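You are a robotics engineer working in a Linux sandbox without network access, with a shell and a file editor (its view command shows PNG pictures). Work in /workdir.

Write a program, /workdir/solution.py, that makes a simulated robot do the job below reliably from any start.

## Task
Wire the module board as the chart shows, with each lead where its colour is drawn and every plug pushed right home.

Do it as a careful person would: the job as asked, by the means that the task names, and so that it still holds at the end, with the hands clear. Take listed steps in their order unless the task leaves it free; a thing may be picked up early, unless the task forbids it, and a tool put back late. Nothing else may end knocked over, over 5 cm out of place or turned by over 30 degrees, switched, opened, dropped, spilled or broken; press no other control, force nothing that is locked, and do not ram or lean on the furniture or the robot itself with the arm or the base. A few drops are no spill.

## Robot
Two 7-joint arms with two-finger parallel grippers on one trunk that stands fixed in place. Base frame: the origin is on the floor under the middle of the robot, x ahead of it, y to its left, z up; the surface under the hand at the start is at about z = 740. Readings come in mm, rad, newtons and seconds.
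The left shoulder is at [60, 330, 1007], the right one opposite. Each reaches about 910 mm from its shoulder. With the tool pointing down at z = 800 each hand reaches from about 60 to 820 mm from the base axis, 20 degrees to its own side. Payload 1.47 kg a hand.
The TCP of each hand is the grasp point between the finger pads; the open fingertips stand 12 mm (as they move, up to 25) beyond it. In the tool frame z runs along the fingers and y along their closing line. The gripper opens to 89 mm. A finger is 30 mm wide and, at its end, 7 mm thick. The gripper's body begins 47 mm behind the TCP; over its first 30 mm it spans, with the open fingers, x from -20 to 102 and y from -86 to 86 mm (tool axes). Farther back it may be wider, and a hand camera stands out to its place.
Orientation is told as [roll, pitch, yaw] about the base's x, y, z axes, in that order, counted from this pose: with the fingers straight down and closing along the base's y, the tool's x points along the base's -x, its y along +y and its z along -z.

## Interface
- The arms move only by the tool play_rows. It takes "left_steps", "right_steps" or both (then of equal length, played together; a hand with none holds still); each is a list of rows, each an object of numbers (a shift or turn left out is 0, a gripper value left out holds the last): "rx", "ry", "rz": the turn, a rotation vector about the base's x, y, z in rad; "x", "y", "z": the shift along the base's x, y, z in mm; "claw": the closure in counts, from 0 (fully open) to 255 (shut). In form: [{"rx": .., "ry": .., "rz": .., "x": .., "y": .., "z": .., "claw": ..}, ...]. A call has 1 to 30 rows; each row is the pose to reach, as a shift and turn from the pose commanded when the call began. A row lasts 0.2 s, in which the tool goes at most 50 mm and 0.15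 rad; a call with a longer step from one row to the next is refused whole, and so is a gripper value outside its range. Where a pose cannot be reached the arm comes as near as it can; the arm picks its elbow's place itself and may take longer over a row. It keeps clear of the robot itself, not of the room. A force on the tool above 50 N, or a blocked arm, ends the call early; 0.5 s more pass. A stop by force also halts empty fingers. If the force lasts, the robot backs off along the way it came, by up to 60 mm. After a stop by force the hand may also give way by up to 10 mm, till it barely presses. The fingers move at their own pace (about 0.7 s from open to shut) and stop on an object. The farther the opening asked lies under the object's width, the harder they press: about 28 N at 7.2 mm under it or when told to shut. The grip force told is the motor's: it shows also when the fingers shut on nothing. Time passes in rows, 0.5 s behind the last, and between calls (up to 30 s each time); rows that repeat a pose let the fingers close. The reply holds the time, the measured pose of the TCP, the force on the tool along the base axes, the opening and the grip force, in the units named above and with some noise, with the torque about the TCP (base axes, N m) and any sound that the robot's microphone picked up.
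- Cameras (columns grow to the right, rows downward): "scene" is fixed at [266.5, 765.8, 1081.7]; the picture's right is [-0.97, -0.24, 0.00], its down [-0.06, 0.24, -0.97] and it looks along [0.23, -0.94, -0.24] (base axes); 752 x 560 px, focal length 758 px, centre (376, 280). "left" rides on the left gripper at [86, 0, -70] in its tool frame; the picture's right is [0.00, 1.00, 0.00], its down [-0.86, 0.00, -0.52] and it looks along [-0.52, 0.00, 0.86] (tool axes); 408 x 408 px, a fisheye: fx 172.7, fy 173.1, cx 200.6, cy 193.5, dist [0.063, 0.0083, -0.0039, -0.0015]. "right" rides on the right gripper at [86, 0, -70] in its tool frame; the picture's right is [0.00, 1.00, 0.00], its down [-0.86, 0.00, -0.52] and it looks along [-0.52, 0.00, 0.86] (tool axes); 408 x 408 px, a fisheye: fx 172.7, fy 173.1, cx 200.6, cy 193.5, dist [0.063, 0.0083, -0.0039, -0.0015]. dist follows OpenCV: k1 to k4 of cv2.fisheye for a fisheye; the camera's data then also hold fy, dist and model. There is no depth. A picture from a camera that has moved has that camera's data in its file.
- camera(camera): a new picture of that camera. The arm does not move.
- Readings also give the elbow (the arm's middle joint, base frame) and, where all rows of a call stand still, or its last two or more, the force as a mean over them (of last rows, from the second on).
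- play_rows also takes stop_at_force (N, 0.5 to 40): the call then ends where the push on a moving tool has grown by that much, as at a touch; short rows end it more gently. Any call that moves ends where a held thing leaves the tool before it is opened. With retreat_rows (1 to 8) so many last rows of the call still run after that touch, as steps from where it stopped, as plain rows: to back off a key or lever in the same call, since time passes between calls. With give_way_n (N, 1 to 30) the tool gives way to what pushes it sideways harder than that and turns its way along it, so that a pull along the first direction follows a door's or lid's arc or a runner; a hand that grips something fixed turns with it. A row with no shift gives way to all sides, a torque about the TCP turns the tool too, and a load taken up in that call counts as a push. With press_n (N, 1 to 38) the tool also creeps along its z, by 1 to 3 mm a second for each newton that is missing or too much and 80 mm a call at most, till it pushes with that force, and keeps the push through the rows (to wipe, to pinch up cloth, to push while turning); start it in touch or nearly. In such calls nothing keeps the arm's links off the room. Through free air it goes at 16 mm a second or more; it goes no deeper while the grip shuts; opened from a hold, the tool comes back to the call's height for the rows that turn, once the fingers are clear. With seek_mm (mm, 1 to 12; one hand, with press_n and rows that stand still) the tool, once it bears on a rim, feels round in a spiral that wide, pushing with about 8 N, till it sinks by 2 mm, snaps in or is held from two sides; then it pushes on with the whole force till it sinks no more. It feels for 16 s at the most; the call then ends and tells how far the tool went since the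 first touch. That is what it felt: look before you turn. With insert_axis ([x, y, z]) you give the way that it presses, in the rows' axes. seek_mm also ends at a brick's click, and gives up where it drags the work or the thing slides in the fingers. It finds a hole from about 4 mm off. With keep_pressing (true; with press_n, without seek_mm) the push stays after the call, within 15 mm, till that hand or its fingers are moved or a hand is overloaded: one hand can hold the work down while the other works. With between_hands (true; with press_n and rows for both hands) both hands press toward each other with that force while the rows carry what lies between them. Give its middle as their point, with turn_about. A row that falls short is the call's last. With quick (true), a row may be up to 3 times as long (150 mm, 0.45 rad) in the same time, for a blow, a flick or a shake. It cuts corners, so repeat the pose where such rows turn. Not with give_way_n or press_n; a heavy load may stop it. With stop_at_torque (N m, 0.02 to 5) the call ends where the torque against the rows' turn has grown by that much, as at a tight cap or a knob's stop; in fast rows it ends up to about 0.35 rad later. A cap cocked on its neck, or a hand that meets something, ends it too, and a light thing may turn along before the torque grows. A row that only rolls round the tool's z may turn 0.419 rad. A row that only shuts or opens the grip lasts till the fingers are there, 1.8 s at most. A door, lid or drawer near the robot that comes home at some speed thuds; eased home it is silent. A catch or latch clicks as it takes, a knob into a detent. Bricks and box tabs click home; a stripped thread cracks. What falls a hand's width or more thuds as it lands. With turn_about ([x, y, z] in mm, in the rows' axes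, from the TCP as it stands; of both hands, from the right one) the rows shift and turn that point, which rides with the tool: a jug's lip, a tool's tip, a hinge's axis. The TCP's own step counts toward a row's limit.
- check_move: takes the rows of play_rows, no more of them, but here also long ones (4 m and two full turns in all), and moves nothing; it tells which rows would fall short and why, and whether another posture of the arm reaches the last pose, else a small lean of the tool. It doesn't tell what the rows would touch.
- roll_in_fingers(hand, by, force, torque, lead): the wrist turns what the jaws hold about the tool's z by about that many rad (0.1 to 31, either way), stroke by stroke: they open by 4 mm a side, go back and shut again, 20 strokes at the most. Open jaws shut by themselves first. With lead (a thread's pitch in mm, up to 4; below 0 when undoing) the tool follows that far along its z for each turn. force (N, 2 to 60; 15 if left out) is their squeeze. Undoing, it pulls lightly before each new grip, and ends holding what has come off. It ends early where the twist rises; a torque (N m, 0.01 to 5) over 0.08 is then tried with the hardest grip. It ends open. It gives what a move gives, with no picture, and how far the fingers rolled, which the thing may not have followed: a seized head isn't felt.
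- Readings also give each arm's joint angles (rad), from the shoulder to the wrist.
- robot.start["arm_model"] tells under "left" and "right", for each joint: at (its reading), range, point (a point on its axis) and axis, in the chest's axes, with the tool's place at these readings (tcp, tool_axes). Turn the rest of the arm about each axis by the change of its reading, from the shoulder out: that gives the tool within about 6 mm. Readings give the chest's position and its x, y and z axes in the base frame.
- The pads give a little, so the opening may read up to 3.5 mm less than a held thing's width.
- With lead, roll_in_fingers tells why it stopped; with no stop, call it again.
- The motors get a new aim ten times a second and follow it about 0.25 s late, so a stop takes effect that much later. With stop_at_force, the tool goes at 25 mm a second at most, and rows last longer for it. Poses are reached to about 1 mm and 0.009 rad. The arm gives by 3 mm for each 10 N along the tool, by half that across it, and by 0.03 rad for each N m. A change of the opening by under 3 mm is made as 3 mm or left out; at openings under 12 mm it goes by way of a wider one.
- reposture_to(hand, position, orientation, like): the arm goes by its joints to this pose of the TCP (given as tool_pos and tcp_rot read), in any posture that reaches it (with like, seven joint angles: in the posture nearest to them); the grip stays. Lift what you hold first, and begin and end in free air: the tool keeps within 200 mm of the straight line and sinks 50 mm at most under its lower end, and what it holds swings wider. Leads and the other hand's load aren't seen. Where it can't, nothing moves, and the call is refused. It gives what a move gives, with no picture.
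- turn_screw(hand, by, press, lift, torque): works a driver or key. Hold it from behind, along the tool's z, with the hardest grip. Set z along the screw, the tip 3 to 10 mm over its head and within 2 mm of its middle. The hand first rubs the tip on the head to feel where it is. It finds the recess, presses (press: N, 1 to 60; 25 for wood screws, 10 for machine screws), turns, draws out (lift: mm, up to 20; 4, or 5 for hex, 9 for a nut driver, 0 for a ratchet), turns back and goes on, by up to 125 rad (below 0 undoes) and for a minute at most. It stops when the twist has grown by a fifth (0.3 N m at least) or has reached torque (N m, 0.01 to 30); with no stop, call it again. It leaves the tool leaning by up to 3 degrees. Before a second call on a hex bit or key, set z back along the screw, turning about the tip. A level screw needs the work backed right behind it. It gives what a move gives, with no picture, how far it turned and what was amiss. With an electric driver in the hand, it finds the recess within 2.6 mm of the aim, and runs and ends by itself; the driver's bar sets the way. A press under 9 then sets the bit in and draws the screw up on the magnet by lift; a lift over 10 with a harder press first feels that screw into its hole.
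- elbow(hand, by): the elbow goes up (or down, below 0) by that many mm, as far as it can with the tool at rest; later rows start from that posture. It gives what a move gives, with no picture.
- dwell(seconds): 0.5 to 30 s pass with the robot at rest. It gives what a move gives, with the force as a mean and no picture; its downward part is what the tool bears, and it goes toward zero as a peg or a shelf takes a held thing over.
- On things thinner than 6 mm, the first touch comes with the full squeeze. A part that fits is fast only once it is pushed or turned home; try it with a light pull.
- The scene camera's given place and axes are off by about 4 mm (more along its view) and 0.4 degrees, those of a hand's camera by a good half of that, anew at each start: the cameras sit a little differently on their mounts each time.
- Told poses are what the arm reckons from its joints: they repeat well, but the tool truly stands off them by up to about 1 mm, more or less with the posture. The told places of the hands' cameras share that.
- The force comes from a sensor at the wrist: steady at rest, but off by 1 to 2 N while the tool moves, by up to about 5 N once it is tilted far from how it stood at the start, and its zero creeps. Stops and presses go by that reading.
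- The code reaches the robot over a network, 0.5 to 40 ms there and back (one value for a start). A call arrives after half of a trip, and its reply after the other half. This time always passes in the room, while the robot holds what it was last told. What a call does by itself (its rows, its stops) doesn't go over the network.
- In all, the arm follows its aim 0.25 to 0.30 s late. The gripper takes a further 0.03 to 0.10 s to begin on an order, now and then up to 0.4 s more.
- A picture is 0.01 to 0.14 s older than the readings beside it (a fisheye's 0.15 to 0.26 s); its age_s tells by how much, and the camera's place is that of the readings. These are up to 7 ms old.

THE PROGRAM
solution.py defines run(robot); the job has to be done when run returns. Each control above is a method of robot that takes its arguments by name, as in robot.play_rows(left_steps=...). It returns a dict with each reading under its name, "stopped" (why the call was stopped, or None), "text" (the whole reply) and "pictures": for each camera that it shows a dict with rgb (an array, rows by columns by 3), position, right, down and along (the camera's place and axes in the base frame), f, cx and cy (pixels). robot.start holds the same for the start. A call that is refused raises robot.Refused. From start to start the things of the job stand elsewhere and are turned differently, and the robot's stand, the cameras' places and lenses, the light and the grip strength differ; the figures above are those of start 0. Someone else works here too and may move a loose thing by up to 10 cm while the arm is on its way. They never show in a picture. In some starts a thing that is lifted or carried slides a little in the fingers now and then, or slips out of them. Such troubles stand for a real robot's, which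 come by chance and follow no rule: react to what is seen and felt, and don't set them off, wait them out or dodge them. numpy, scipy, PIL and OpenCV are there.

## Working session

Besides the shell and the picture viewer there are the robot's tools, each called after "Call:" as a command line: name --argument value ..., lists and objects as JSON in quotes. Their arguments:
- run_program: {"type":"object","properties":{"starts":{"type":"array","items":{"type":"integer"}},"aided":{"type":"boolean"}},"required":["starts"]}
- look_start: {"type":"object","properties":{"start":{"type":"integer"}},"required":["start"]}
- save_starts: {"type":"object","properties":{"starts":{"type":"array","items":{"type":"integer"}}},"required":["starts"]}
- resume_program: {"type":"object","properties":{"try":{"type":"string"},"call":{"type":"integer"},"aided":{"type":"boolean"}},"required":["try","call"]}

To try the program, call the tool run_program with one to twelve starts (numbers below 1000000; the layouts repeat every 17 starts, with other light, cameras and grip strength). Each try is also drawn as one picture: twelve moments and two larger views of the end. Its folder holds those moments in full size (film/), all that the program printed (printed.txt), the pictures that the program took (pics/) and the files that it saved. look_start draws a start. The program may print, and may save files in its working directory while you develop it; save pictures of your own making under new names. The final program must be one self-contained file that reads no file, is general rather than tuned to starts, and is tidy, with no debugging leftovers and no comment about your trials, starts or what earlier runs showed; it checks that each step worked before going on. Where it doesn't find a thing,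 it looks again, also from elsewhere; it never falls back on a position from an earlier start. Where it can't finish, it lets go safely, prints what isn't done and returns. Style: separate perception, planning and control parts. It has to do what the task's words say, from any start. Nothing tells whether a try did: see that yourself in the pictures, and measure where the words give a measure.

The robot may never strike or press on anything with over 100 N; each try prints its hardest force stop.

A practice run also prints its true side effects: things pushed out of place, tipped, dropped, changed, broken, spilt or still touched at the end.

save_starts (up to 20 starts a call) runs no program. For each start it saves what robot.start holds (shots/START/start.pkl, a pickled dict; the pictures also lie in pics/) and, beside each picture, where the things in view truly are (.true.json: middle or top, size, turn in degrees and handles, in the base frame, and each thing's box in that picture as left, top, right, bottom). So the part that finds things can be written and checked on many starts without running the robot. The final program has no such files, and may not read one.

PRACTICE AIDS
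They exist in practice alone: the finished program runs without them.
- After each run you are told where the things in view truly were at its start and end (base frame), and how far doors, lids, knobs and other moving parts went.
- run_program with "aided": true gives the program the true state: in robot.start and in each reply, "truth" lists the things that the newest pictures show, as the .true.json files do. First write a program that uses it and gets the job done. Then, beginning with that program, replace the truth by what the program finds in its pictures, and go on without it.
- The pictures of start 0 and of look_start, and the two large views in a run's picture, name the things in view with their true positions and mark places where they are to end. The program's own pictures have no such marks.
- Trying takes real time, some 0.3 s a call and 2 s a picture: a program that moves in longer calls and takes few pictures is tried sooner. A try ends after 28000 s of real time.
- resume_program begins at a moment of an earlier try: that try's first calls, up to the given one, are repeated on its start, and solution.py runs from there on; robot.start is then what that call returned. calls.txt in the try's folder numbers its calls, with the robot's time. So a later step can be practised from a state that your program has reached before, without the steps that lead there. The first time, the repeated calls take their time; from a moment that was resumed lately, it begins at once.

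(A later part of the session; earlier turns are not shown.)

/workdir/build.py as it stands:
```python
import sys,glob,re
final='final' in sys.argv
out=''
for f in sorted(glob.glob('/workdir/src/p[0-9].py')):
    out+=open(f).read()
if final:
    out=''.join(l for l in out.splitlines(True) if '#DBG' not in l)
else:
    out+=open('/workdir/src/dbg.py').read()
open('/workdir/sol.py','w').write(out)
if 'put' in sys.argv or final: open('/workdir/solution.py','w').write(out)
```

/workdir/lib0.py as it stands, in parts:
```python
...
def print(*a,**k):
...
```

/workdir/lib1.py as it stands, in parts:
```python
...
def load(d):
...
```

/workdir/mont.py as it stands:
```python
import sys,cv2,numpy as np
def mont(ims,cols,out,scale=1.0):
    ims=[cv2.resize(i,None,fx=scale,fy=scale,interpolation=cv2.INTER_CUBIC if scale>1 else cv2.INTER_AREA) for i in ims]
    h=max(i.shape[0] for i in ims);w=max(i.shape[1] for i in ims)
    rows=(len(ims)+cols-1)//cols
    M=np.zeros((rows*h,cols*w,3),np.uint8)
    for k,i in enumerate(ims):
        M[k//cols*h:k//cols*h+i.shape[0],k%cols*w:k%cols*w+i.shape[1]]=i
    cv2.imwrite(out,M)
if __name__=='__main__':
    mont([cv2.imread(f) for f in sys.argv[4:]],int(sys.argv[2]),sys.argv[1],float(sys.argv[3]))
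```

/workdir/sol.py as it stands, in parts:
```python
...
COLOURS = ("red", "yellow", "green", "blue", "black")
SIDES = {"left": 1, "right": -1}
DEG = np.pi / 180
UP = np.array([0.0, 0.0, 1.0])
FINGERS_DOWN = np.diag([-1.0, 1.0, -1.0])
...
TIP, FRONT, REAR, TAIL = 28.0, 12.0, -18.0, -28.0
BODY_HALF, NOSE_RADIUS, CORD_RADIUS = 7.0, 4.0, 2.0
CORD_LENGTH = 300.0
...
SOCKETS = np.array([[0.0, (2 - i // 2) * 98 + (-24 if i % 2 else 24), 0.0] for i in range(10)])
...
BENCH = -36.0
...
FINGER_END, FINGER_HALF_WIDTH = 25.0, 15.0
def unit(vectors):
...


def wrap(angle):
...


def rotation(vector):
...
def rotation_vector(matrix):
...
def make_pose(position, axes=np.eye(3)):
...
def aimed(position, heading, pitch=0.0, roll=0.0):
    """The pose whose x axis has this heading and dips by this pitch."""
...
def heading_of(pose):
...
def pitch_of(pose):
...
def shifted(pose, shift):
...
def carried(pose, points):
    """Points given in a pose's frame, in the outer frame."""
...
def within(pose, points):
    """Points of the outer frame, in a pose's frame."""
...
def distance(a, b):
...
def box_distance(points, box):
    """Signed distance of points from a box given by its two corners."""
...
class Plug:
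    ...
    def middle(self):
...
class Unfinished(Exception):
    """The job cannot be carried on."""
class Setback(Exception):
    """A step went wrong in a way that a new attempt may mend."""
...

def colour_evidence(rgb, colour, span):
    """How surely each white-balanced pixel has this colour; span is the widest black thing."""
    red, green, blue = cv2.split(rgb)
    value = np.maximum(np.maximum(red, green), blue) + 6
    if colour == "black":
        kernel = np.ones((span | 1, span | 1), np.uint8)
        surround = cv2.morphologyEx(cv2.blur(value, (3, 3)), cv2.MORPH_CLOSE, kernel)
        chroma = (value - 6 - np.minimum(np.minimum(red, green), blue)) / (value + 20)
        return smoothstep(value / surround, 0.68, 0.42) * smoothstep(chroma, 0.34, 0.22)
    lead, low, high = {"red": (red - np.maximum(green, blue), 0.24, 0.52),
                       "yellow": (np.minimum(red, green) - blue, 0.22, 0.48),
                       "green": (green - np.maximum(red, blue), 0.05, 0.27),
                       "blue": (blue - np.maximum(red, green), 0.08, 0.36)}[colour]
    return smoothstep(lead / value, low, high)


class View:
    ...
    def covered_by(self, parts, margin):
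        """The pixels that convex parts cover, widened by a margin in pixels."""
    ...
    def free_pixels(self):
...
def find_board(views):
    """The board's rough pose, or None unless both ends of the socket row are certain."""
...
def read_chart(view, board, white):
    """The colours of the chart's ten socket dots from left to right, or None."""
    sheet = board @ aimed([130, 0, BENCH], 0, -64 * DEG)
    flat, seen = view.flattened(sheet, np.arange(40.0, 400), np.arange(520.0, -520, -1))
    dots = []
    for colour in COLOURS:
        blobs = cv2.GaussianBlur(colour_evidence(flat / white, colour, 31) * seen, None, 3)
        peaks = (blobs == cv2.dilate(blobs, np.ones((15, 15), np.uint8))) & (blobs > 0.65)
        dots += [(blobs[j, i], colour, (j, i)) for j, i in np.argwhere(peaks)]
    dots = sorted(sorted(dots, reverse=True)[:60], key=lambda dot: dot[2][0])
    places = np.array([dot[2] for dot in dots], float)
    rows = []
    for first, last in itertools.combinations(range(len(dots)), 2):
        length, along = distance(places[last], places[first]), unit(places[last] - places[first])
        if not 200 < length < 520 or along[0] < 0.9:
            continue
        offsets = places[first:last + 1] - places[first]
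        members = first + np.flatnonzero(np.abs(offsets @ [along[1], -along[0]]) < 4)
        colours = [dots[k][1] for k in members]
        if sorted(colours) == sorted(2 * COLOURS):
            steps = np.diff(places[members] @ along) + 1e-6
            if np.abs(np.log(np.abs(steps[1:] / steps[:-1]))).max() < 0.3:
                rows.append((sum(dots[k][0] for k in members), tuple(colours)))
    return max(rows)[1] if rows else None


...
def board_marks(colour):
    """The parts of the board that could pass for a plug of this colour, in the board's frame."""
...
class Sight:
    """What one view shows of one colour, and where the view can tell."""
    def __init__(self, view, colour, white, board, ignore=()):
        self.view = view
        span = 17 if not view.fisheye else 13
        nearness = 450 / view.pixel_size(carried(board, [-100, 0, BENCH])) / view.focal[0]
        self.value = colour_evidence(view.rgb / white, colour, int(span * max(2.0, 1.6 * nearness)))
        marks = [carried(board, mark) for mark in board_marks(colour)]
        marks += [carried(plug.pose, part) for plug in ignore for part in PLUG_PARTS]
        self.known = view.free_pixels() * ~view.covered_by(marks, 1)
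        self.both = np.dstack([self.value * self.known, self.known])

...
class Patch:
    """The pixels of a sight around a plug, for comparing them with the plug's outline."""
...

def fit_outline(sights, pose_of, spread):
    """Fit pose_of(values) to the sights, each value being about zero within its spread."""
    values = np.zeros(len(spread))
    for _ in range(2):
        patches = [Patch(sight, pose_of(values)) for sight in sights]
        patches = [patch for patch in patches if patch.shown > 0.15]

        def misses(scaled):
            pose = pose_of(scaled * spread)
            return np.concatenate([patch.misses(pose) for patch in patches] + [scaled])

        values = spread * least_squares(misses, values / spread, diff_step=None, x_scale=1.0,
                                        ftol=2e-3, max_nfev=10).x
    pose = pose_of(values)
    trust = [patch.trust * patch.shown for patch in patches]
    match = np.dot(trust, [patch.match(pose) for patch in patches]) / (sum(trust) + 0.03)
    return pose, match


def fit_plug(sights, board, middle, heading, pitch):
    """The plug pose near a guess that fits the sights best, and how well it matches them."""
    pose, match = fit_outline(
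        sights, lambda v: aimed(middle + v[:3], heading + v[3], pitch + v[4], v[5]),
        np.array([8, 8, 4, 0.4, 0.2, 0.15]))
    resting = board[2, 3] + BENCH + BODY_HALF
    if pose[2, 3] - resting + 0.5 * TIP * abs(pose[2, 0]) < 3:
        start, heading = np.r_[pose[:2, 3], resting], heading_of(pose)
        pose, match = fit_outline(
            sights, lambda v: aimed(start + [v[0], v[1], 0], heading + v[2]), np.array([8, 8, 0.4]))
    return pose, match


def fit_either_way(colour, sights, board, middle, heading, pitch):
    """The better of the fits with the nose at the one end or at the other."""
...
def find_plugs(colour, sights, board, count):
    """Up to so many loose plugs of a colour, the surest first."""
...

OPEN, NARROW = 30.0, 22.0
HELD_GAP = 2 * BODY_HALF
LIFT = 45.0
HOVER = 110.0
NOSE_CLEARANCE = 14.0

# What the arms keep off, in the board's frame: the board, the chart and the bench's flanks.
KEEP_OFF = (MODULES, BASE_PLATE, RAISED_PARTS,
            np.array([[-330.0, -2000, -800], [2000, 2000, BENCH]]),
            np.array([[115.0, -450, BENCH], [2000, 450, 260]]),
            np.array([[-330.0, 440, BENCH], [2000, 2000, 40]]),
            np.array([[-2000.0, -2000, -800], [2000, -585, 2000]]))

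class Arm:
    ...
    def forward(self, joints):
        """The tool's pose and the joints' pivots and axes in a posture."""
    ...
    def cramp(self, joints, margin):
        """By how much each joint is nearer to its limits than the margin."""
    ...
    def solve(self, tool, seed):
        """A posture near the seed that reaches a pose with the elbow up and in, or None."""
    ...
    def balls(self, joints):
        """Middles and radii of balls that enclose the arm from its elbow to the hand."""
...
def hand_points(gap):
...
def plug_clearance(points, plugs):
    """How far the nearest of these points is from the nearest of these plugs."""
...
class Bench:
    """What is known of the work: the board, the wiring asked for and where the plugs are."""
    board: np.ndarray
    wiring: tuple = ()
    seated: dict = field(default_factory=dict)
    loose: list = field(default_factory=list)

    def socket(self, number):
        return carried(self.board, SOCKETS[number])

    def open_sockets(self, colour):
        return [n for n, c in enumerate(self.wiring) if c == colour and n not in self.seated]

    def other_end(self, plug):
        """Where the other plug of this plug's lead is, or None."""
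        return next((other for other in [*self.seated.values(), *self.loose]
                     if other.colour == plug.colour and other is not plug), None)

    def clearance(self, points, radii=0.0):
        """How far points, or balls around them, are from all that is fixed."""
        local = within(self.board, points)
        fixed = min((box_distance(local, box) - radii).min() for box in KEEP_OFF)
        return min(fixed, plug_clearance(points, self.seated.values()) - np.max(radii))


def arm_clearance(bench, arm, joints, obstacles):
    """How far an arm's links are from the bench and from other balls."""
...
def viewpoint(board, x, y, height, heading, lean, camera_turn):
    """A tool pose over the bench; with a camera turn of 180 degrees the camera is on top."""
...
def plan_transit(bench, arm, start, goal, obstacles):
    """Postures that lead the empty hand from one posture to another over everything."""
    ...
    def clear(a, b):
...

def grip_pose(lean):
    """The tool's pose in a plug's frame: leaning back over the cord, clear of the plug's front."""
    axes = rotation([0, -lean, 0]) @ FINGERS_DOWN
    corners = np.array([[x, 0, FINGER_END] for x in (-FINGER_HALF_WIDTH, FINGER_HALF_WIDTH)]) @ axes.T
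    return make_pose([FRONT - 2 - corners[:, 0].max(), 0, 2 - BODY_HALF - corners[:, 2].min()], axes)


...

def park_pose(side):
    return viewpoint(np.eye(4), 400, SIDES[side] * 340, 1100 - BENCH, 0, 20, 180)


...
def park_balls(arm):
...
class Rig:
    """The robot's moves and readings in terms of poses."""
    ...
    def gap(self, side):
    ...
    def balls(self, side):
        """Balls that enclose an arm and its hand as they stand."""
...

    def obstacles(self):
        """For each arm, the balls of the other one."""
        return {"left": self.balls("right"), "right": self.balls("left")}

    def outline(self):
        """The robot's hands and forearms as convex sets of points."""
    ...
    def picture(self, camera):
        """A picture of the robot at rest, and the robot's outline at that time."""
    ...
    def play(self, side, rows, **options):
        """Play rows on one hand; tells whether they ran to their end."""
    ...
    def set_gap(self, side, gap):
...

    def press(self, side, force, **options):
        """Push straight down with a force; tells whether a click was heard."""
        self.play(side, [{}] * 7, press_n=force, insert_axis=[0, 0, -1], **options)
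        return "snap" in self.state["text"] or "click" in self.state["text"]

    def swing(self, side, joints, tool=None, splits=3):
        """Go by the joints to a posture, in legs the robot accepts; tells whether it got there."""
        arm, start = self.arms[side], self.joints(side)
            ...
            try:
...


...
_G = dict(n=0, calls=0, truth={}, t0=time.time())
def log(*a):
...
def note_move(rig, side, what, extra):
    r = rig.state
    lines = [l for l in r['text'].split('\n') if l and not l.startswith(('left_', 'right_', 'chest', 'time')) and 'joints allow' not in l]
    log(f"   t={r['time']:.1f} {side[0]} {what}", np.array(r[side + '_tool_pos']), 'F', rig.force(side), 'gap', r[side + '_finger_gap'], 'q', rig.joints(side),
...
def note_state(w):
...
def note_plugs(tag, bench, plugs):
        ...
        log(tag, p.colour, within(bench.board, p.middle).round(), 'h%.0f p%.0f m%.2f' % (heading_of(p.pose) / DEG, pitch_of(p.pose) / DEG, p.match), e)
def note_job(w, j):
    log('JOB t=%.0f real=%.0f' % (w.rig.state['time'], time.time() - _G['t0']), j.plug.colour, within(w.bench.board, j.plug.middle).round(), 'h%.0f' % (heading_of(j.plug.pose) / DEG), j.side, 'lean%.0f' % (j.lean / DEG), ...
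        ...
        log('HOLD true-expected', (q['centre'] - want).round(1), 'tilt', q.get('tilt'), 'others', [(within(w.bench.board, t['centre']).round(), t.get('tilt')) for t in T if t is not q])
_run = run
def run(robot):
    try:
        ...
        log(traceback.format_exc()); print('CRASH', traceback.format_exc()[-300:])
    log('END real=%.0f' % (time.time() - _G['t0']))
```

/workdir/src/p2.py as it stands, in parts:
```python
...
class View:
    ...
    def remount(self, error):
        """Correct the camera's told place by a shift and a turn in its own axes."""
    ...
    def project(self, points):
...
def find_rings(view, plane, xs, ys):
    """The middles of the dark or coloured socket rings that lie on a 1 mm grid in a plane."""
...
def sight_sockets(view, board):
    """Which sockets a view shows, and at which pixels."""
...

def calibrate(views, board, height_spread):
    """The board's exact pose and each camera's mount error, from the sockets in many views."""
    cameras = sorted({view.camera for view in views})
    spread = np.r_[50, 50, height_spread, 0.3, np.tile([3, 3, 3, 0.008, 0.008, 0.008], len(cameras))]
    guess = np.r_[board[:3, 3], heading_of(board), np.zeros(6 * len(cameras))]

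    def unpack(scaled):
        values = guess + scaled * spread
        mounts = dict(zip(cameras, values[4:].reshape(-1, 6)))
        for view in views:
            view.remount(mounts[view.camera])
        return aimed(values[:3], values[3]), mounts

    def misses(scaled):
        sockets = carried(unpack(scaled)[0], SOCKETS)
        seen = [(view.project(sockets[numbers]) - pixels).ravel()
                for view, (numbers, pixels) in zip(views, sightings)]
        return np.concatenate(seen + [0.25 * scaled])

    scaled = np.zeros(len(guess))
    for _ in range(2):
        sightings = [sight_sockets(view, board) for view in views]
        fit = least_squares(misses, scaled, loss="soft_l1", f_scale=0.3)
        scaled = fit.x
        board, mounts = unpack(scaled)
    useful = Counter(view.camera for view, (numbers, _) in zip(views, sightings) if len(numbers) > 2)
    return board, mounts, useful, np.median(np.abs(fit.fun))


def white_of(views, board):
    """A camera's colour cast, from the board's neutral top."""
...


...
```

View /workdir/v/m.png

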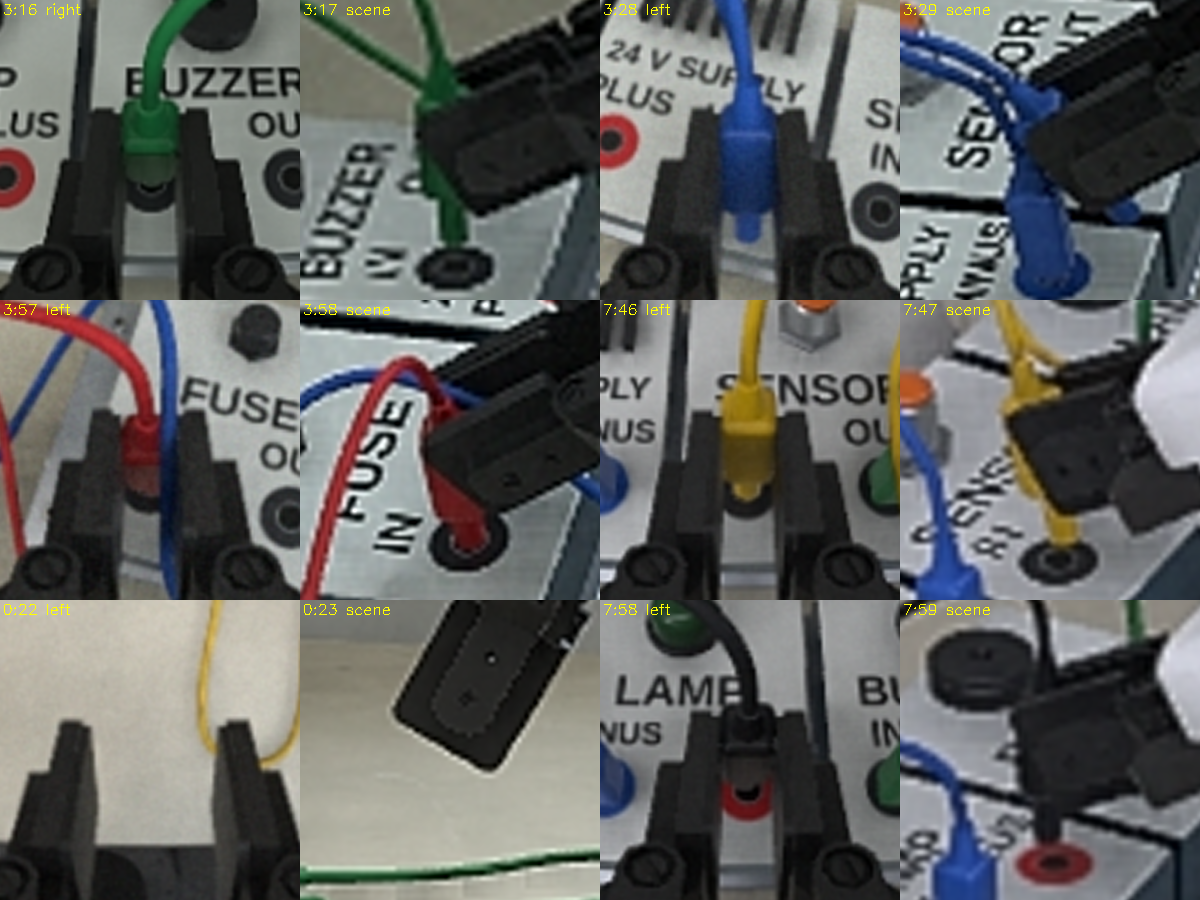

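```bash
cd /workdir && grep -hE "^(FELT|BOARD|MOUNTS)" runs/013_start*/log.txt | cut -c1-250; grep -h -B3 "^FELT" runs/013_start*/log.txt | sed -e 's/ q \[[^]]*\]//' -e 's/ el \[[^]]*\]//' | grep rows | cut -c1-90; python3 - <<'EOF'
import json
for s in (0,3,7):
    T=json.load(open(f'/workdir/shots/{s}/pics/000_scene.true.json'))['things']
    print(s,[(t['name'],t.get('centre',t.get('top')),t.get('yaw')) for t in T if 'plug' not in t['name'] and 'lead' not in t['name']][:8])
EOF
```

```text
FELT left 775.29
FELT right 776.29
BOARD [650.88 -49.8  776.98] 0.26 {'left': 5, 'right': 5, 'scene': 1} 0.09777928177247475 dict_values([8, 3])
MOUNTS {'left': ([ 0.44,  2.09, -1.73, -0.15,  0.07, -0.08]), 'right': ([ 1.73, -2.61, -2.78, -0.11, -0.26, -0.36]), 'scene': ([ 2.28, -1.1 ,  3.11, -0.2 , -0.34, -0.12])}
FELT left 776.31
FELT right 776.52
BOARD [603.01 100.34 774.91] 0.03 {'left': 5, 'right': 5, 'scene': 1} 0.08476348807825218 dict_values([9, 2])
MOUNTS {'left': ([ 0.99, -0.56,  0.53, -0.5 , -0.26, -0.09]), 'right': ([ 1.42, -1.41,  1.51, -0.16,  0.12,  0.13]), 'scene': ([-1.08,  1.19, -1.52, -0.38, -0.04,  0.31])}
FELT left 776.01
FELT right 777.2
BOARD [702.83 100.27 776.13] 0.0 {'left': 5, 'right': 5, 'scene': 1} 0.0927844284392409 dict_values([9, 2])
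MOUNTS {'left': ([-1.17,  0.46, -7.35, -0.02,  0.17, -0.26]), 'right': ([-0.16, -1.16,  4.38, -0.19,  0.06, -0.13]), 'scene': ([ 0.26,  1.4 , -1.09, -0.3 ,  0.12, -0.22])}
   t=31.0 l rows2 [651.5  48.5 813.3] F [ 0.5 -0.1  0.4] gap 29.6  
   t=32.9 l rows8 [650.3  47.5 804.3] F [0.7 0.2 0.8] gap 29.6 {'stop_at_force': 3} stoppe
   t=63.3 r rows2 [ 650.8 -149.4  813.7] F [ 0.4 -0.3 -0.1] gap 29.6  
   t=65.2 r rows8 [ 652.2 -147.7  805.4] F [ 0.6 -0.3  0.3] gap 29.6 {'stop_at_force': 3} 
   t=28.3 l rows2 [602.7 199.7 814.4] F [ 0.4 -0.5  0.8] gap 29.7  
   t=30.1 l rows9 [603.1 199.  805.4] F [ 0.1 -0.2  0.7] gap 29.7 {'stop_at_force': 3} sto
   t=58.2 r rows2 [603.    1.6 811.1] F [-0.3 -0.1  0.7] gap 29.7  
   t=59.9 r rows8 [603.7   2.4 805.3] F [-0.3  0.   1.5] gap 29.7 {'stop_at_force': 3} sto
   t=30.9 l rows2 [703.5 197.5 814.8] F [ 0.   0.3 -0.1] gap 29.7  
   t=32.8 l rows9 [703.  199.  805.1] F [0.1 0.5 0.4] gap 29.7 {'stop_at_force': 3} stoppe
   t=60.3 r rows2 [704.3   1.8 813.2] F [-0.3  0.2  0.8] gap 29.7  
   t=62.1 r rows9 [703.1   2.7 806.1] F [-0.3 -0.1  1. ] gap 29.7 {'stop_at_force': 3} sto
0 []
3 [('thumb nut', [487.0, 625.0, 747.0], -90.0)]
7 []
```

```bash
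cd /workdir && python3 - <<'EOF'
import re
s=open('src/p2.py').read()
old=s[s.index('def calibrate('):s.index('def white_of(')]
new='''def calibrate(views, board, height_spread):
    """The board's exact pose and each camera's mount error, from the sockets in many views."""
    cameras = sorted({view.camera for view in views})
    mount_spread = [2, 2, 4, 0.006, 0.006, 0.006]
    spread = np.r_[50, 50, height_spread, 0.3, np.tile(mount_spread, len(cameras))]
    guess = np.r_[board[:3, 3], heading_of(board), np.zeros(6 * len(cameras))]

    def unpack(scaled):
        values = guess + scaled * spread
        mounts = dict(zip(cameras, values[4:].reshape(-1, 6)))
        for view in views:
            view.remount(mounts[view.camera])
        return aimed(values[:3], values[3]), mounts

    def misses(scaled):
        sockets = carried(unpack(scaled)[0], SOCKETS)
        seen = [(view.project(sockets[numbers]) - pixels).ravel()
                for view, (numbers, pixels) in zip(views, sightings)]
        return np.concatenate(seen + [0.25 * scaled])

    scaled = np.zeros(len(guess))
    for _ in range(2):
        sightings = [sight_sockets(view, board) for view in views]
        scaled = least_squares(misses, scaled, loss="soft_l1", f_scale=0.3).x
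        board, mounts = unpack(scaled)
    useful = Counter(view.camera for view, (numbers, _) in zip(views, sightings) if len(numbers) > 2)
    return board, mounts, useful


'''
open('src/p2.py','w').write(s.replace(old,new))
EOF
python3 build.py; cat > t6.py <<'EOF'
from lib1 import *
np.set_printoptions(precision=2,suppress=True,linewidth=200)
for s,felt,true in ((0,775.8,(652,-50)),(3,776.4,(602,100)),(7,776.6,(702,100))):
    board,mounts,whites,rig,view=load(f'runs/013_start{s}')
    V=[view(n) for n in range(1,12)]
    for z,sp in ((776,3),(felt,0),(776,0)):
        b=board.copy(); b[2,3]=z
        b,m,u=S.calibrate(V,b,sp)
        print(s,z,sp,b[:3,3]-[*true,776],round(S.heading_of(b)/S.DEG,2),{k:np.r_[v[:3],v[3:]/S.DEG].round(1).tolist() for k,v in m.items() if k!='scene'})
    # per view offsets against the true board
    tb=S.make_pose([*true,776])
    print('   ',[ (v.camera[0],len(r),(lambda d:d.mean(0).round(1).tolist())((r-S.carried(tb,S.SOCKETS)[S.distance(r[:,None],S.carried(tb,S.SOCKETS)).argmin(1)])[:,:2])) for v in V for r in [S.find_rings(v,tb,np.arange(-40.,41),np.arange(-265.,266))] if len(r)])
EOF
python3 t6.py
```

```text
0 776 3 [-1.24  0.2   1.27] 0.25 {'left': [0.4, 2.2, -2.0, -0.1, 0.1, -0.1], 'right': [1.8, -2.5, -3.0, -0.1, -0.3, -0.4]}
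0 775.8 0 [-0.61  0.17 -0.2 ] 0.27 {'left': [0.7, 1.5, -0.6, -0.2, 0.0, -0.1], 'right': [1.6, -2.8, -1.4, -0.1, -0.2, -0.4]}
0 776 0 [-0.69  0.17  0.  ] 0.27 {'left': [0.6, 1.6, -0.8, -0.2, 0.0, -0.1], 'right': [1.6, -2.8, -1.7, -0.1, -0.2, -0.4]}
    [('l', 6, [-1.0, 0.1]), ('r', 6, [-0.9, 0.6]), ('s', 10, [-0.7, 0.2]), ('l', 9, [-0.7, -0.2]), ('l', 9, [-1.1, -0.0]), ('l', 10, [-1.1, 0.2]), ('l', 8, [-0.3, -1.0]), ('r', 9, [-0.7, 0.5]), ('r', 9, [-0.2, 1.4]), ('r', 10, [0.1, 0.9]), ('r', 9, [-0.5, -0.0])]
3 776 3 [ 1.12  0.35 -1.36] 0.03 {'left': [1.1, -0.7, 0.8, -0.5, -0.3, -0.1], 'right': [1.4, -1.5, 1.8, -0.2, 0.1, 0.1]}
3 776.4 0 [0.37 0.39 0.4 ] 0.05 {'left': [0.7, 0.2, -0.9, -0.4, -0.2, -0.1], 'right': [1.6, -0.4, -0.2, -0.1, 0.1, 0.1]}
3 776 0 [0.54 0.38 0.  ] 0.05 {'left': [0.8, 0.0, -0.5, -0.4, -0.2, -0.1], 'right': [1.5, -0.7, 0.3, -0.1, 0.1, 0.1]}
    [('l', 10, [0.4, 0.7]), ('r', 7, [0.1, -0.4]), ('s', 5, [0.5, 0.4]), ('l', 8, [0.5, 0.9]), ('l', 8, [0.9, 0.4]), ('l', 10, [0.6, 0.8]), ('l', 9, [0.5, 1.3]), ('r', 9, [0.6, -0.2]), ('r', 8, [0.7, 0.1]), ('r', 10, [0.4, -0.1]), ('r', 8, [0.1, -0.3])]
7 776 3 [ 0.94  0.27 -0.12] -0.0 {'left': [-1.1, 0.3, -7.1, -0.0, 0.2, -0.3], 'right': [-0.2, -1.3, 4.6, -0.2, 0.1, -0.1]}
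7 776.6 0 [0.61 0.26 0.6 ] 0.01 {'left': [-1.2, 0.6, -7.8, -0.0, 0.2, -0.3], 'right': [-0.1, -0.9, 4.0, -0.2, 0.0, -0.1]}
7 776 0 [0.89 0.27 0.  ] -0.0 {'left': [-1.1, 0.4, -7.2, -0.0, 0.2, -0.3], 'right': [-0.2, -1.2, 4.5, -0.2, 0.1, -0.1]}
    [('l', 7, [0.3, 0.2]), ('r', 3, [0.4, -0.5]), ('s', 10, [0.9, 0.3]), ('l', 9, [0.9, 0.6]), ('l', 8, [1.4, -0.2]), ('l', 10, [0.7, 0.8]), ('l', 9, [1.1, 0.3]), ('r', 9, [0.8, 0.3]), ('r', 8, [0.8, 0.4]), ('r', 10, [1.1, 0.3]), ('r', 8, [0.7, -0.1])]
```

```bash
cd /workdir && mkdir -p old && cp -r src old/src_013 && python3 - <<'EOF'
s=open('src/p3.py').read()
head=s[:s.index('def grip_pose(')]
tail=s[s.index('def park_pose('):]
head=head.replace('''OPEN, NARROW = 30.0, 22.0
HELD_GAP = 2 * BODY_HALF
LIFT = 45.0
HOVER = 110.0
NOSE_CLEARANCE = 14.0
''','''OPEN, NARROW = 30.0, 22.0
HELD_GAP = 2 * BODY_HALF
NOSE_LENGTH = TIP - FRONT
LIFT, HOVER = 45.0, 110.0

# Ways of gripping with what they cost: the hand's lean over the cord in degrees, and how much
# deeper than the bench would allow the fingers reach at which opening.
LEANS = {30: 0.0, 22: 0.5, 36: 0.9, 14: 1.5}
AWKWARD_LEANS = {**LEANS, 44: 1.5}
MOVING_LEANS = {10: 0.0, 30: 0.3, -10: 0.3, -30: 0.6, -50: 1.0}
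REACHES = ((5, OPEN, 0.0), (2.5, OPEN, 0.4), (0, OPEN, 0.8), (5, NARROW, 1.2), (0, NARROW, 2.0))
''')
head=head.replace('''    def clearance(self, points, radii=0.0):
        """How far points, or balls around them, are from all that is fixed."""
        local = within(self.board, points)
        fixed = min((box_distance(local, box) - radii).min() for box in KEEP_OFF)
        return min(fixed, plug_clearance(points, self.seated.values()) - np.max(radii))
''','''    def anchored(self, plug):
        """Whether the other plug of this plug's lead is in a socket."""
        return self.other_end(plug) in self.seated.values()

    def home(self, number, facing):
        """The pose of a plug that is home in a socket, turned this far from facing the robot."""
        heading = heading_of(self.board) + facing + np.pi
        return aimed(self.socket(number) + FRONT * UP, heading, np.pi / 2)

    def clearance(self, points, besides=None):
        """How far points are from all that is fixed, but for one plug."""
        local = within(self.board, points)
        standing = [plug for plug in self.seated.values() if plug is not besides]
        return min(plug_clearance(points, standing),
                   *(box_distance(local, box).min() for box in KEEP_OFF))

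    def loose_clearance(self, points, besides=None):
        return plug_clearance(points, [plug for plug in self.loose if plug is not besides])
''')
head=head.replace('''    loose: list = field(default_factory=list)
''','''    loose: list = field(default_factory=list)
    failed_grasps: list = field(default_factory=list)
''')
mid='''def grip_pose(lean, depth=0.0, advance=0.0, flipped=False):
    """The tool's pose in a plug's frame: leaning back over the cord, clear of the plug's front."""
    axes = rotation([0, -lean * DEG, 0]) @ FINGERS_DOWN
    ends = np.array([[x, 0, FINGER_END] for x in (-FINGER_HALF_WIDTH, FINGER_HALF_WIDTH)]) @ axes.T
    position = [FRONT - 2 + advance - ends[:, 0].max(), 0, 2 - BODY_HALF - depth - ends[:, 2].min()]
    return make_pose(position, axes @ rotation([0, 0, np.pi * flipped]))


@dataclass(eq=False)
class Grasp:
    """A way to take a plug; frame is the plug's pose as the closing jaws will leave it."""
    plug: Plug
    frame: np.ndarray
    grip: np.ndarray
    opening: float
    cost: float = 0.0

    @property
    def way_out(self):
        return unit(self.frame[:3, 2] + 0.5 * UP)

    def tool(self, standoff=0.0):
        return shifted(self.frame @ self.grip, standoff * self.way_out)


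@dataclass(eq=False)
class Job:
    """One plug's way into a socket, or to a better place on the bench if socket is None."""
    grasp: Grasp
    side: str
    socket: int
    goal: np.ndarray
    turn: float
    cost: float
    route: list = None

    @property
    def plug(self):
        return self.grasp.plug


def grasp_cost(bench, grasp):
    """How tight or unpromising a grasp is, or None if the hand would hit something."""
    tool = grasp.tool()
    hand = carried(tool, hand_points(grasp.opening))
    if bench.clearance(hand, grasp.plug) < 1.5:
        return None
    swept = np.vstack([hand + standoff * grasp.way_out for standoff in (3, 20, 40)])
    fixed, loose = bench.clearance(swept, grasp.plug), bench.loose_clearance(swept, grasp.plug)
    if fixed < 2.5 or loose < -1:
        return None
    repeats = sum(distance(tool[:3, 3], failed[:3, 3]) < 20 and np.trace(tool[:3, :3].T @ failed[:3, :3]) > 2.9
                  for failed in bench.failed_grasps)
    return max(0, 4.5 - fixed) + max(0, 4 - loose) + 2.5 * repeats


def find_grasps(bench, plug, leans, awkward):
    """The clear grasps of a plug; awkward ones are rolled, nearer the nose or camera forward."""
    level = aimed(plug.middle, heading_of(plug.pose), pitch_of(plug.pose))
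    frames = [level @ aimed([0, 0, 0], 0, 0, roll * DEG) for roll in range(0, 360 if awkward else 1, 20)]
    frames = [frame for frame in frames if abs(frame[2, 1]) < 0.4 and frame[2, 2] > -0.2]
    variants = ((0, False), (7, False), (0, True), (7, True)) if awkward else ((0, False),)
    grasps = []
    for frame, lean, (advance, flipped) in itertools.product(frames, leans, variants):
        options = []
        for depth, opening, cost in REACHES:
            grasp = Grasp(plug, frame, grip_pose(lean, depth, advance, flipped), opening)
            tightness = grasp_cost(bench, grasp)
            if tightness is not None:
                grasp.cost = (cost + tightness + leans[lean] + 3 * abs(frame[2, 1])
                              + 0.4 * advance + 1.5 * flipped)
                options.append(grasp)
                if tightness == 0:
                    break
        grasps += sorted(options, key=lambda option: option.cost)[:1]
    return sorted(grasps, key=lambda grasp: grasp.cost)[:60]


def jobs_toward(bench, grasp, socket, goal, cost):
    """The jobs that take a grasped plug to a goal, with either hand and either way round."""
    def tail_heading(frame):
        return np.arctan2(frame[0, 1], -frame[1, 1])

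    tail, other = wrap(tail_heading(grasp.frame)), bench.other_end(grasp.plug)
    if other is not None:
        toward = other.middle - grasp.plug.middle
        bearing = np.arctan2(toward[1], toward[0])
        tail = bearing + wrap(tail - bearing)
    easy = tail_heading(goal) - tail
    for turn, twisting in ((easy, 0), (easy - 2 * np.pi * np.sign(easy), 4)):
        if abs(turn) < 235 * DEG:
            for side, sign in SIDES.items():
                reaching = max(0, -sign * (goal[1, 3] + grasp.frame[1, 3]) / 2) / 150
                yield Job(grasp, side, socket, goal, turn,
                          grasp.cost + cost + twisting + abs(turn) / 2 + reaching)


def insertion_jobs(bench, plug, awkward=False):
    """The ways to take a loose plug straight to a socket."""
    other = bench.other_end(plug)
    for grasp in find_grasps(bench, plug, AWKWARD_LEANS if awkward else LEANS, awkward):
        for socket, facing in itertools.product(bench.open_sockets(plug.colour), (0, 15, -15, 30, -30)):
            goal = bench.home(socket, facing * DEG)
            hand = carried(goal @ grasp.grip, hand_points(OPEN))
            room = min(bench.clearance(hand + 9 * UP) - 1, bench.loose_clearance(hand, plug) + 3)
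            if room < 2.5:
                continue
            dragging = 3 if other is None else distance(other.middle, goal[:3, 3]) / 80
            cost = max(0, 8 - room) / 2 + abs(facing * DEG) + dragging * (not bench.anchored(plug))
            yield from jobs_toward(bench, grasp, socket, goal, cost)


def clearing_jobs(bench, plug, grasps):
    """The ways to lay a plug down on the open bench."""
    here = within(bench.board, plug.middle)
    x = -125 if bench.anchored(plug) else -200
    for y in np.clip(here[1], -180, 180) + np.array([0, -60, 60]):
        place = carried(bench.board, [x, y, BENCH + BODY_HALF + 5])
        if bench.anchored(plug) and distance(place, bench.other_end(plug).middle) > 0.7 * CORD_LENGTH:
            continue
        crowding = max(0, 45 - bench.loose_clearance(place[None], plug)) / 8
        for grasp, heading in itertools.product(grasps[:12], np.array([180, 135, -135, 0]) * DEG):
            goal = aimed(place, heading_of(bench.board) + heading)
            if bench.clearance(carried(goal @ grasp.grip, hand_points(OPEN)), plug) > 1:
                yield from jobs_toward(bench, grasp, None, goal, crowding + abs(y - here[1]) / 100)


def socket_grasps(plug):
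    """The grasps of a plug that stands in a socket, with room to press it further."""
    return [Grasp(plug, plug.pose, grip_pose(lean, 4, -8), NARROW + 4, cost) for lean, cost in LEANS.items()]


def carry_poses(bench, job):
    """The plug's poses from just lifted to just over its goal; it is turned away from the board."""
    start, goal = job.grasp.frame, job.goal
    lift = UP if job.plug in bench.seated.values() else job.grasp.way_out
    first, last = within(bench.board, [start[:3, 3] + LIFT * lift, goal[:3, 3]])
    turned = np.array([min(first[0], -120 if bench.anchored(job.plug) else -150),
                       (first[1] + last[1]) / 2, max(first[2], 45)])
    turn = rotation_vector(goal[:3, :3] @ start[:3, :3].T)
    if abs(job.turn) > np.pi / 2 and turn[2] * job.turn < 0:
        turn -= 2 * np.pi * unit(turn)
    steps = max(3, int(np.ceil(np.linalg.norm(turn) / 0.75)))
    poses = [make_pose(carried(bench.board, first + (turned - first) * min(1, 1.5 * t)),
                       rotation(turn * t) @ start[:3, :3]) for t in np.linspace(0, 1, steps + 1)]
    if job.socket is None:
        return poses + [shifted(goal, 25 * UP)]
    return poses + [make_pose(carried(bench.board, [-55, last[1], 62]), goal[:3, :3]),
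                    shifted(goal, (NOSE_LENGTH + 16) * UP)]


def follow(bench, arm, tools, joints, obstacles):
    """The postures that lead through these poses, each with its strain, or None."""
    steps = []
    for tool in tools:
        before, joints = joints, arm.solve(tool, joints)
        if joints is None or np.abs(joints - before).max() > 1.3:
            return None
        room = arm_clearance(bench, arm, joints, obstacles)
        if room < 5:
            return None
        steps.append((joints, 8 * np.sum(arm.cramp(joints, 0.6) ** 2) + max(0, 40 - room) / 15
                      + 1.2 * joints[2] ** 2 + np.abs(joints - before).max() ** 2))
    return steps


def rehearse(bench, arm, job, obstacles):
    """The job with its route (tool poses and postures from grasp to goal) and full cost, or None."""
    tools = [pose @ job.grasp.grip for pose in [job.grasp.frame, *carry_poses(bench, job), job.goal]]
    if min(bench.clearance(carried(tool, hand_points(HELD_GAP)), job.plug) for tool in tools[1:-1]) < 6:
        return None
    rehearsed = []
    for joints in arm.postures(tools[-1]):
        steps = follow(bench, arm, tools[::-1], joints, obstacles)
        if steps and arm.solve(job.grasp.tool(HOVER), steps[-2][0]) is not None:
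            postures, strain = zip(*steps[::-1])
            rehearsed.append(replace(job, route=list(zip(tools, postures)),
                                     cost=job.cost + np.mean(strain) + (strain[0] + strain[-1]) / 2))
    return min(rehearsed, key=lambda job: job.cost, default=None)


def cheapest(bench, arms, jobs):
    """The cheapest of these jobs that passes its rehearsal, or None."""
    best = None
    for count, job in enumerate(sorted(jobs, key=lambda job: job.cost)[:400]):
        if best is not None and (job.cost > best.cost - 0.8 or count > 100):
            break
        job = rehearse(bench, arms[job.side], job, park_balls(arms[OTHER_SIDE[job.side]]))
        if job is not None and (best is None or job.cost < best.cost):
            best = job
    return best


'''
open('src/p3.py','w').write(head+mid+tail)
s=open('src/p1.py').read()
s=s.replace('''SIDES = {"left": 1, "right": -1}
''','''SIDES = {"left": 1, "right": -1}
OTHER_SIDE = {"left": "right", "right": "left"}
''')
open('src/p1.py','w').write(s)

s=open('src/p2.py').read()
s=s.replace('''def colour_evidence(rgb, colour, span):
    """How surely each white-balanced pixel has this colour; span is the widest black thing."""''','''def colour_evidence(rgb, colour, free, span):
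    """How surely each white-balanced pixel has this colour; span is the widest black thing."""''')
s=s.replace('''        surround = cv2.morphologyEx(cv2.blur(value, (3, 3)), cv2.MORPH_CLOSE, kernel)
''','''        surround = np.where(free, cv2.blur(value, (3, 3)), np.median(value[free]) if free.any() else 1)
        surround = cv2.morphologyEx(surround.astype(np.float32), cv2.MORPH_CLOSE, kernel)
''')
s=s.replace("colour_evidence(flat / white, colour, 31) * seen","colour_evidence(flat / white, colour, seen, 31) * seen")
old=s[s.index("        span = 17 if not view.fisheye else 13"):s.index("        marks = [carried(board, mark) for mark in board_marks(colour)]")]
s=s.replace(old,'''        free = view.free_pixels()
        self.value = colour_evidence(view.rgb / white, colour, free > 0, 45 if view.fisheye else 35)
''')
s=s.replace("self.known = view.free_pixels() * ~view.covered_by(marks, 1)","self.known = free * ~view.covered_by(marks, 1)")
s+='''

def fit_held(sights, expected):
    """The pose of a plug in the fingers, which may have slid or tipped, and its match."""
    fits = []
    for slide, tip in ((0, 0), (7, 0), (-7, 0), (0, 0.35), (0, -0.35)):
        start = expected @ aimed([slide, 0, 0], 0, tip)
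        pose, match = fit_outline(sights, lambda v: start @ aimed(v[:3], v[3], v[4]),
                                  np.array([3, 0.7, 3, 0.03, 0.1]))
        fits.append((pose, match - 0.04 * bool(slide or tip)))
        if fits[0][1] > 0.8:
            break
    return max(fits, key=lambda fit: fit[1])


def fit_standing(sights, home):
    """How far a plug stands proud of its home in a socket, and its match."""
    fits = [fit_outline(sights, lambda v: shifted(home, v + proud * UP), np.array([0.4, 0.4, 5]))
            for proud in (0, 6)]
    pose, match = max(fits, key=lambda fit: fit[1])
    return pose[2, 3] - home[2, 3], match
'''
open('src/p2.py','w').write(s)

s=open('src/p4.py').read()
s=s.replace('''    def obstacles(self):
        """For each arm, the balls of the other one."""
        return {"left": self.balls("right"), "right": self.balls("left")}

''','''    def holds_plug(self, side):
        """Whether the jaws are as far apart as a plug is thick, flat to flat or edge to edge."""
        return HELD_GAP - 2.5 < self.gap(side) < HELD_GAP * np.sqrt(2) + 1

''')
old=s[s.index("    def press(self"):s.index("    def swing(")]
s=s.replace(old,'''    def press(self, side, force):
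        """Feel for the hole and push straight down with a force; tells whether it clicked."""
        self.play(side, [{}] * 7, press_n=force, insert_axis=[0, 0, -1], seek_mm=6)
        return "snap" in self.state["text"] or "click" in self.state["text"]

''')
open('src/p4.py','w').write(s)
EOF
cat > src/p5.py <<'EOF'


# ======================================================================================
# The job
# ======================================================================================

# Viewpoints: x, y, height over the bench, heading, lean, and the camera's turn about the fingers.
# Those for the calibration are the left hand's, and are mirrored for the right one.
CALIBRATION_SPOTS = ((-70, 130, 150, -10, 10, 0), (-110, 60, 170, -20, 15, 90),
                     (-190, 90, 220, -15, 52, 180), (-70, 130, 130, -25, 50, 180))
CHART_SPOTS = ((-150, -20, 190, -10, 55, 180), (-230, 40, 160, 0, 65, 180))
# Those for finding plugs are counted from the place of interest, the first from before the board.
SURVEY_SPOTS = ((-245, 0, 135, 0, 28, 180), (-130, 0, 170, 0, 35, 180), (-170, 130, 150, -30, 35, 180),
                (-170, -130, 150, 30, 35, 180), (-50, 0, 200, 0, 15, 180), (-260, 0, 200, 0, 0, 180))

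PRESS_FORCES = (23, 28, 34)
CORD_PULL_LIMIT = 10.0
MOST_STEPS = 45


class Wiring:
    """Looks, plans and acts until the board is wired."""

    def __init__(self, robot):
        self.rig = Rig(robot)
        self.bench = None
        self.mounts, self.whites = {}, {}
        self.views = []
        self.parked = set()
        self.side, self.focus = "right", 0.0
        self.setbacks, self.restarts = Counter(), Counter()

    # ---- Getting about ---------------------------------------------------------------

    def move_to(self, side, tool, joints=None):
        """Take the empty hand to a pose; tells whether it got there."""
        rig, arm = self.rig, self.rig.arms[side]
        start, obstacles = rig.joints(side), rig.balls(OTHER_SIDE[side])
        goals = [joints]
        if joints is None:
            goals = [goal for goal in [arm.solve(tool, start), *arm.postures(tool)] if goal is not None
                     and arm_clearance(self.bench, arm, goal, obstacles) > 5]
            goals.sort(key=lambda goal: np.abs(goal - start).max() + 2 * goal[2] ** 2)
        self.parked.discard(side)
        for goal in goals:
            path = plan_transit(self.bench, arm, rig.joints(side), goal, obstacles)
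            if path and all(rig.swing(side, posture, tool if posture is goal else None)
                            for posture in path):
                return True
        log("NO WAY", side, tool[:3, 3].round(), len(goals))  #DBG
        return False

    def park(self, side):
        if side not in self.parked and self.move_to(side, park_pose(side)):
            self.parked.add(side)

    def work_with(self, side):
        """Get the other arm out of this one's way."""
        self.side = side
        self.park(OTHER_SIDE[side])

    def let_go(self, side):
        """Open the fingers and draw the hand back."""
        self.rig.set_gap(side, OPEN)
        tool = self.rig.tool(side)
        self.rig.slide(side, shifted(tool, 70 * unit(0.2 * UP - tool[:3, 2])))

    # ---- Looking ---------------------------------------------------------------------

    def look(self, camera):
        view = self.rig.picture(camera)
        view.remount(self.mounts.get(camera, np.zeros(6)))
        return view

    def look_from(self, side, spot):
        """The view from a viewpoint in a list, which is empty if the hand cannot get there."""
        self.work_with(side)
        return [self.look(side)] if self.move_to(side, viewpoint(self.bench.board, *spot)) else []

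    def sights(self, views, colour, besides=None):
        standing = [plug for plug in self.bench.seated.values()
                    if plug.colour == colour and plug is not besides]
        return [Sight(view, colour, self.whites[view.camera], self.bench.board, standing)
                for view in views if view.camera in self.whites]

    def locate_board(self):
        """The views that show the board and its rough pose; the hands look about if need be."""
        views = [self.look(camera) for camera in (*SIDES, "scene")]
        board = find_board(views)
        for side, turn in itertools.product(SIDES, (0.6, -1.2)):
            if board is None:
                tool, sign = self.rig.tool(side), SIDES[side]
                self.rig.slide(side, make_pose(tool[:3, 3] + [-15, 40 * sign, 25],
                                               rotation([0, -0.15, sign * turn]) @ tool[:3, :3]))
                views += [self.look(side), self.look("scene")]
                board = find_board(views)
        if board is None:
            raise Unfinished("the module board was not found")
        return views, board

    def feel_height(self, side):
        """The height of the sockets' rims, felt with the fingertips."""
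        rig, board = self.rig, self.bench.board
        between = carried(board, SIDES[side] * SOCKETS[2:4].mean(axis=0))
        spot = viewpoint(board, 0, 0, 0, 0, 30, 180)
        fingers = carried(spot, hand_points(OPEN))
        spot = shifted(spot, between - fingers[fingers[:, 2] < fingers[:, 2].min() + 0.1].mean(axis=0))
        if not (self.move_to(side, shifted(spot, 50 * UP)) and rig.slide(side, shifted(spot, 9 * UP))):
            return []
        rig.slide(side, shifted(spot, -8 * UP), step=2, stop_at_force=3)
        height = carried(rig.tool(side), hand_points(OPEN))[:, 2].min()
        touched = rig.state["stopped"] and abs(height - between[2]) < 5
        log("FELT", side, round(height, 2), touched)  #DBG
        rig.slide(side, shifted(spot, 50 * UP))
        return [height] if touched else []

    def calibrate_cameras(self, views):
        """Measure the board's pose and the cameras' mounts and colour casts."""
        heights = []
        for side, sign in SIDES.items():
            for spot in CALIBRATION_SPOTS:
                views += self.look_from(side, np.multiply(spot, [1, sign, 1, sign, 1, sign]))
            self.bench.board = calibrate(views, self.bench.board, 3)[0]
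            heights += self.feel_height(side)
        views.append(self.look("scene"))
        if heights:
            self.bench.board[2, 3] = np.mean(heights)
        self.bench.board, self.mounts, useful = calibrate(views, self.bench.board, 0)
        if min(useful[side] for side in SIDES) < 2:
            raise Unfinished("the hand cameras could not be calibrated on the sockets")
        for camera in useful:
            self.whites[camera] = white_of([view for view in views if view.camera == camera],
                                           self.bench.board)
        log("BOARD", self.bench.board[:3, 3].round(2), round(heading_of(self.bench.board) / DEG, 2), dict(useful))  #DBG
        note_state(self)  #DBG

    def read_wiring(self, views):
        """The sockets' colours on the chart, as the most views agree."""
        readings = Counter()
        for side, spot in [(None, None), *itertools.product(("right", "left"), CHART_SPOTS)]:
            if side is not None:
                views = self.look_from(side, spot)
            readings.update(read_chart(view, self.bench.board, self.whites[view.camera])
                            for view in views if view.camera in self.whites)
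            del readings[None]
            log("CHART", list(readings.values()))  #DBG
            if readings and 2 * max(readings.values()) - sum(readings.values()) >= 2:
                break
        if not readings:
            raise Unfinished("the chart could not be read")
        return readings.most_common(1)[0][0]

    def get_bearings(self):
        for side in SIDES:
            self.rig.set_gap(side, OPEN)
        views, board = self.locate_board()
        self.bench = Bench(board)
        self.calibrate_cameras(views)
        self.bench.wiring = self.read_wiring(views)

    def survey(self, spots):
        """Look from these viewpoints, and find the loose plugs in all views that still hold."""
        bench = self.bench
        for x, y, *posing in spots:
            spot = (x, np.clip(y + self.focus, -260, 260), *posing)
            self.views += self.look_from(self.side, spot) or self.look_from(OTHER_SIDE[self.side], spot)
        self.views = [view for view in self.views if view.camera != "scene"] + [self.look("scene")]
        bench.loose = [plug for colour in COLOURS if bench.open_sockets(colour) for plug in find_plugs(
            colour, self.sights(self.views, colour), bench.board, len(bench.open_sockets(colour)))]
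        note_plugs("SURVEY", bench, bench.loose)  #DBG

    # ---- Choosing --------------------------------------------------------------------

    def plan_for(self, plugs, clearing=False):
        """The best job for one of these loose plugs: into a socket, else out into the open."""
        bench, arms = self.bench, self.rig.arms
        for awkward in (False, True):
            job = cheapest(bench, arms, [replace(job, cost=job.cost + 2 * self.setbacks[plug.colour])
                                         for plug in plugs for job in insertion_jobs(bench, plug, awkward)])
            if job is not None and (awkward or job.grasp.cost < 4):
                return job
        if not clearing:
            return None
        return cheapest(bench, arms, [job for plug in plugs for job in clearing_jobs(
            bench, plug, find_grasps(bench, plug, MOVING_LEANS, True))])

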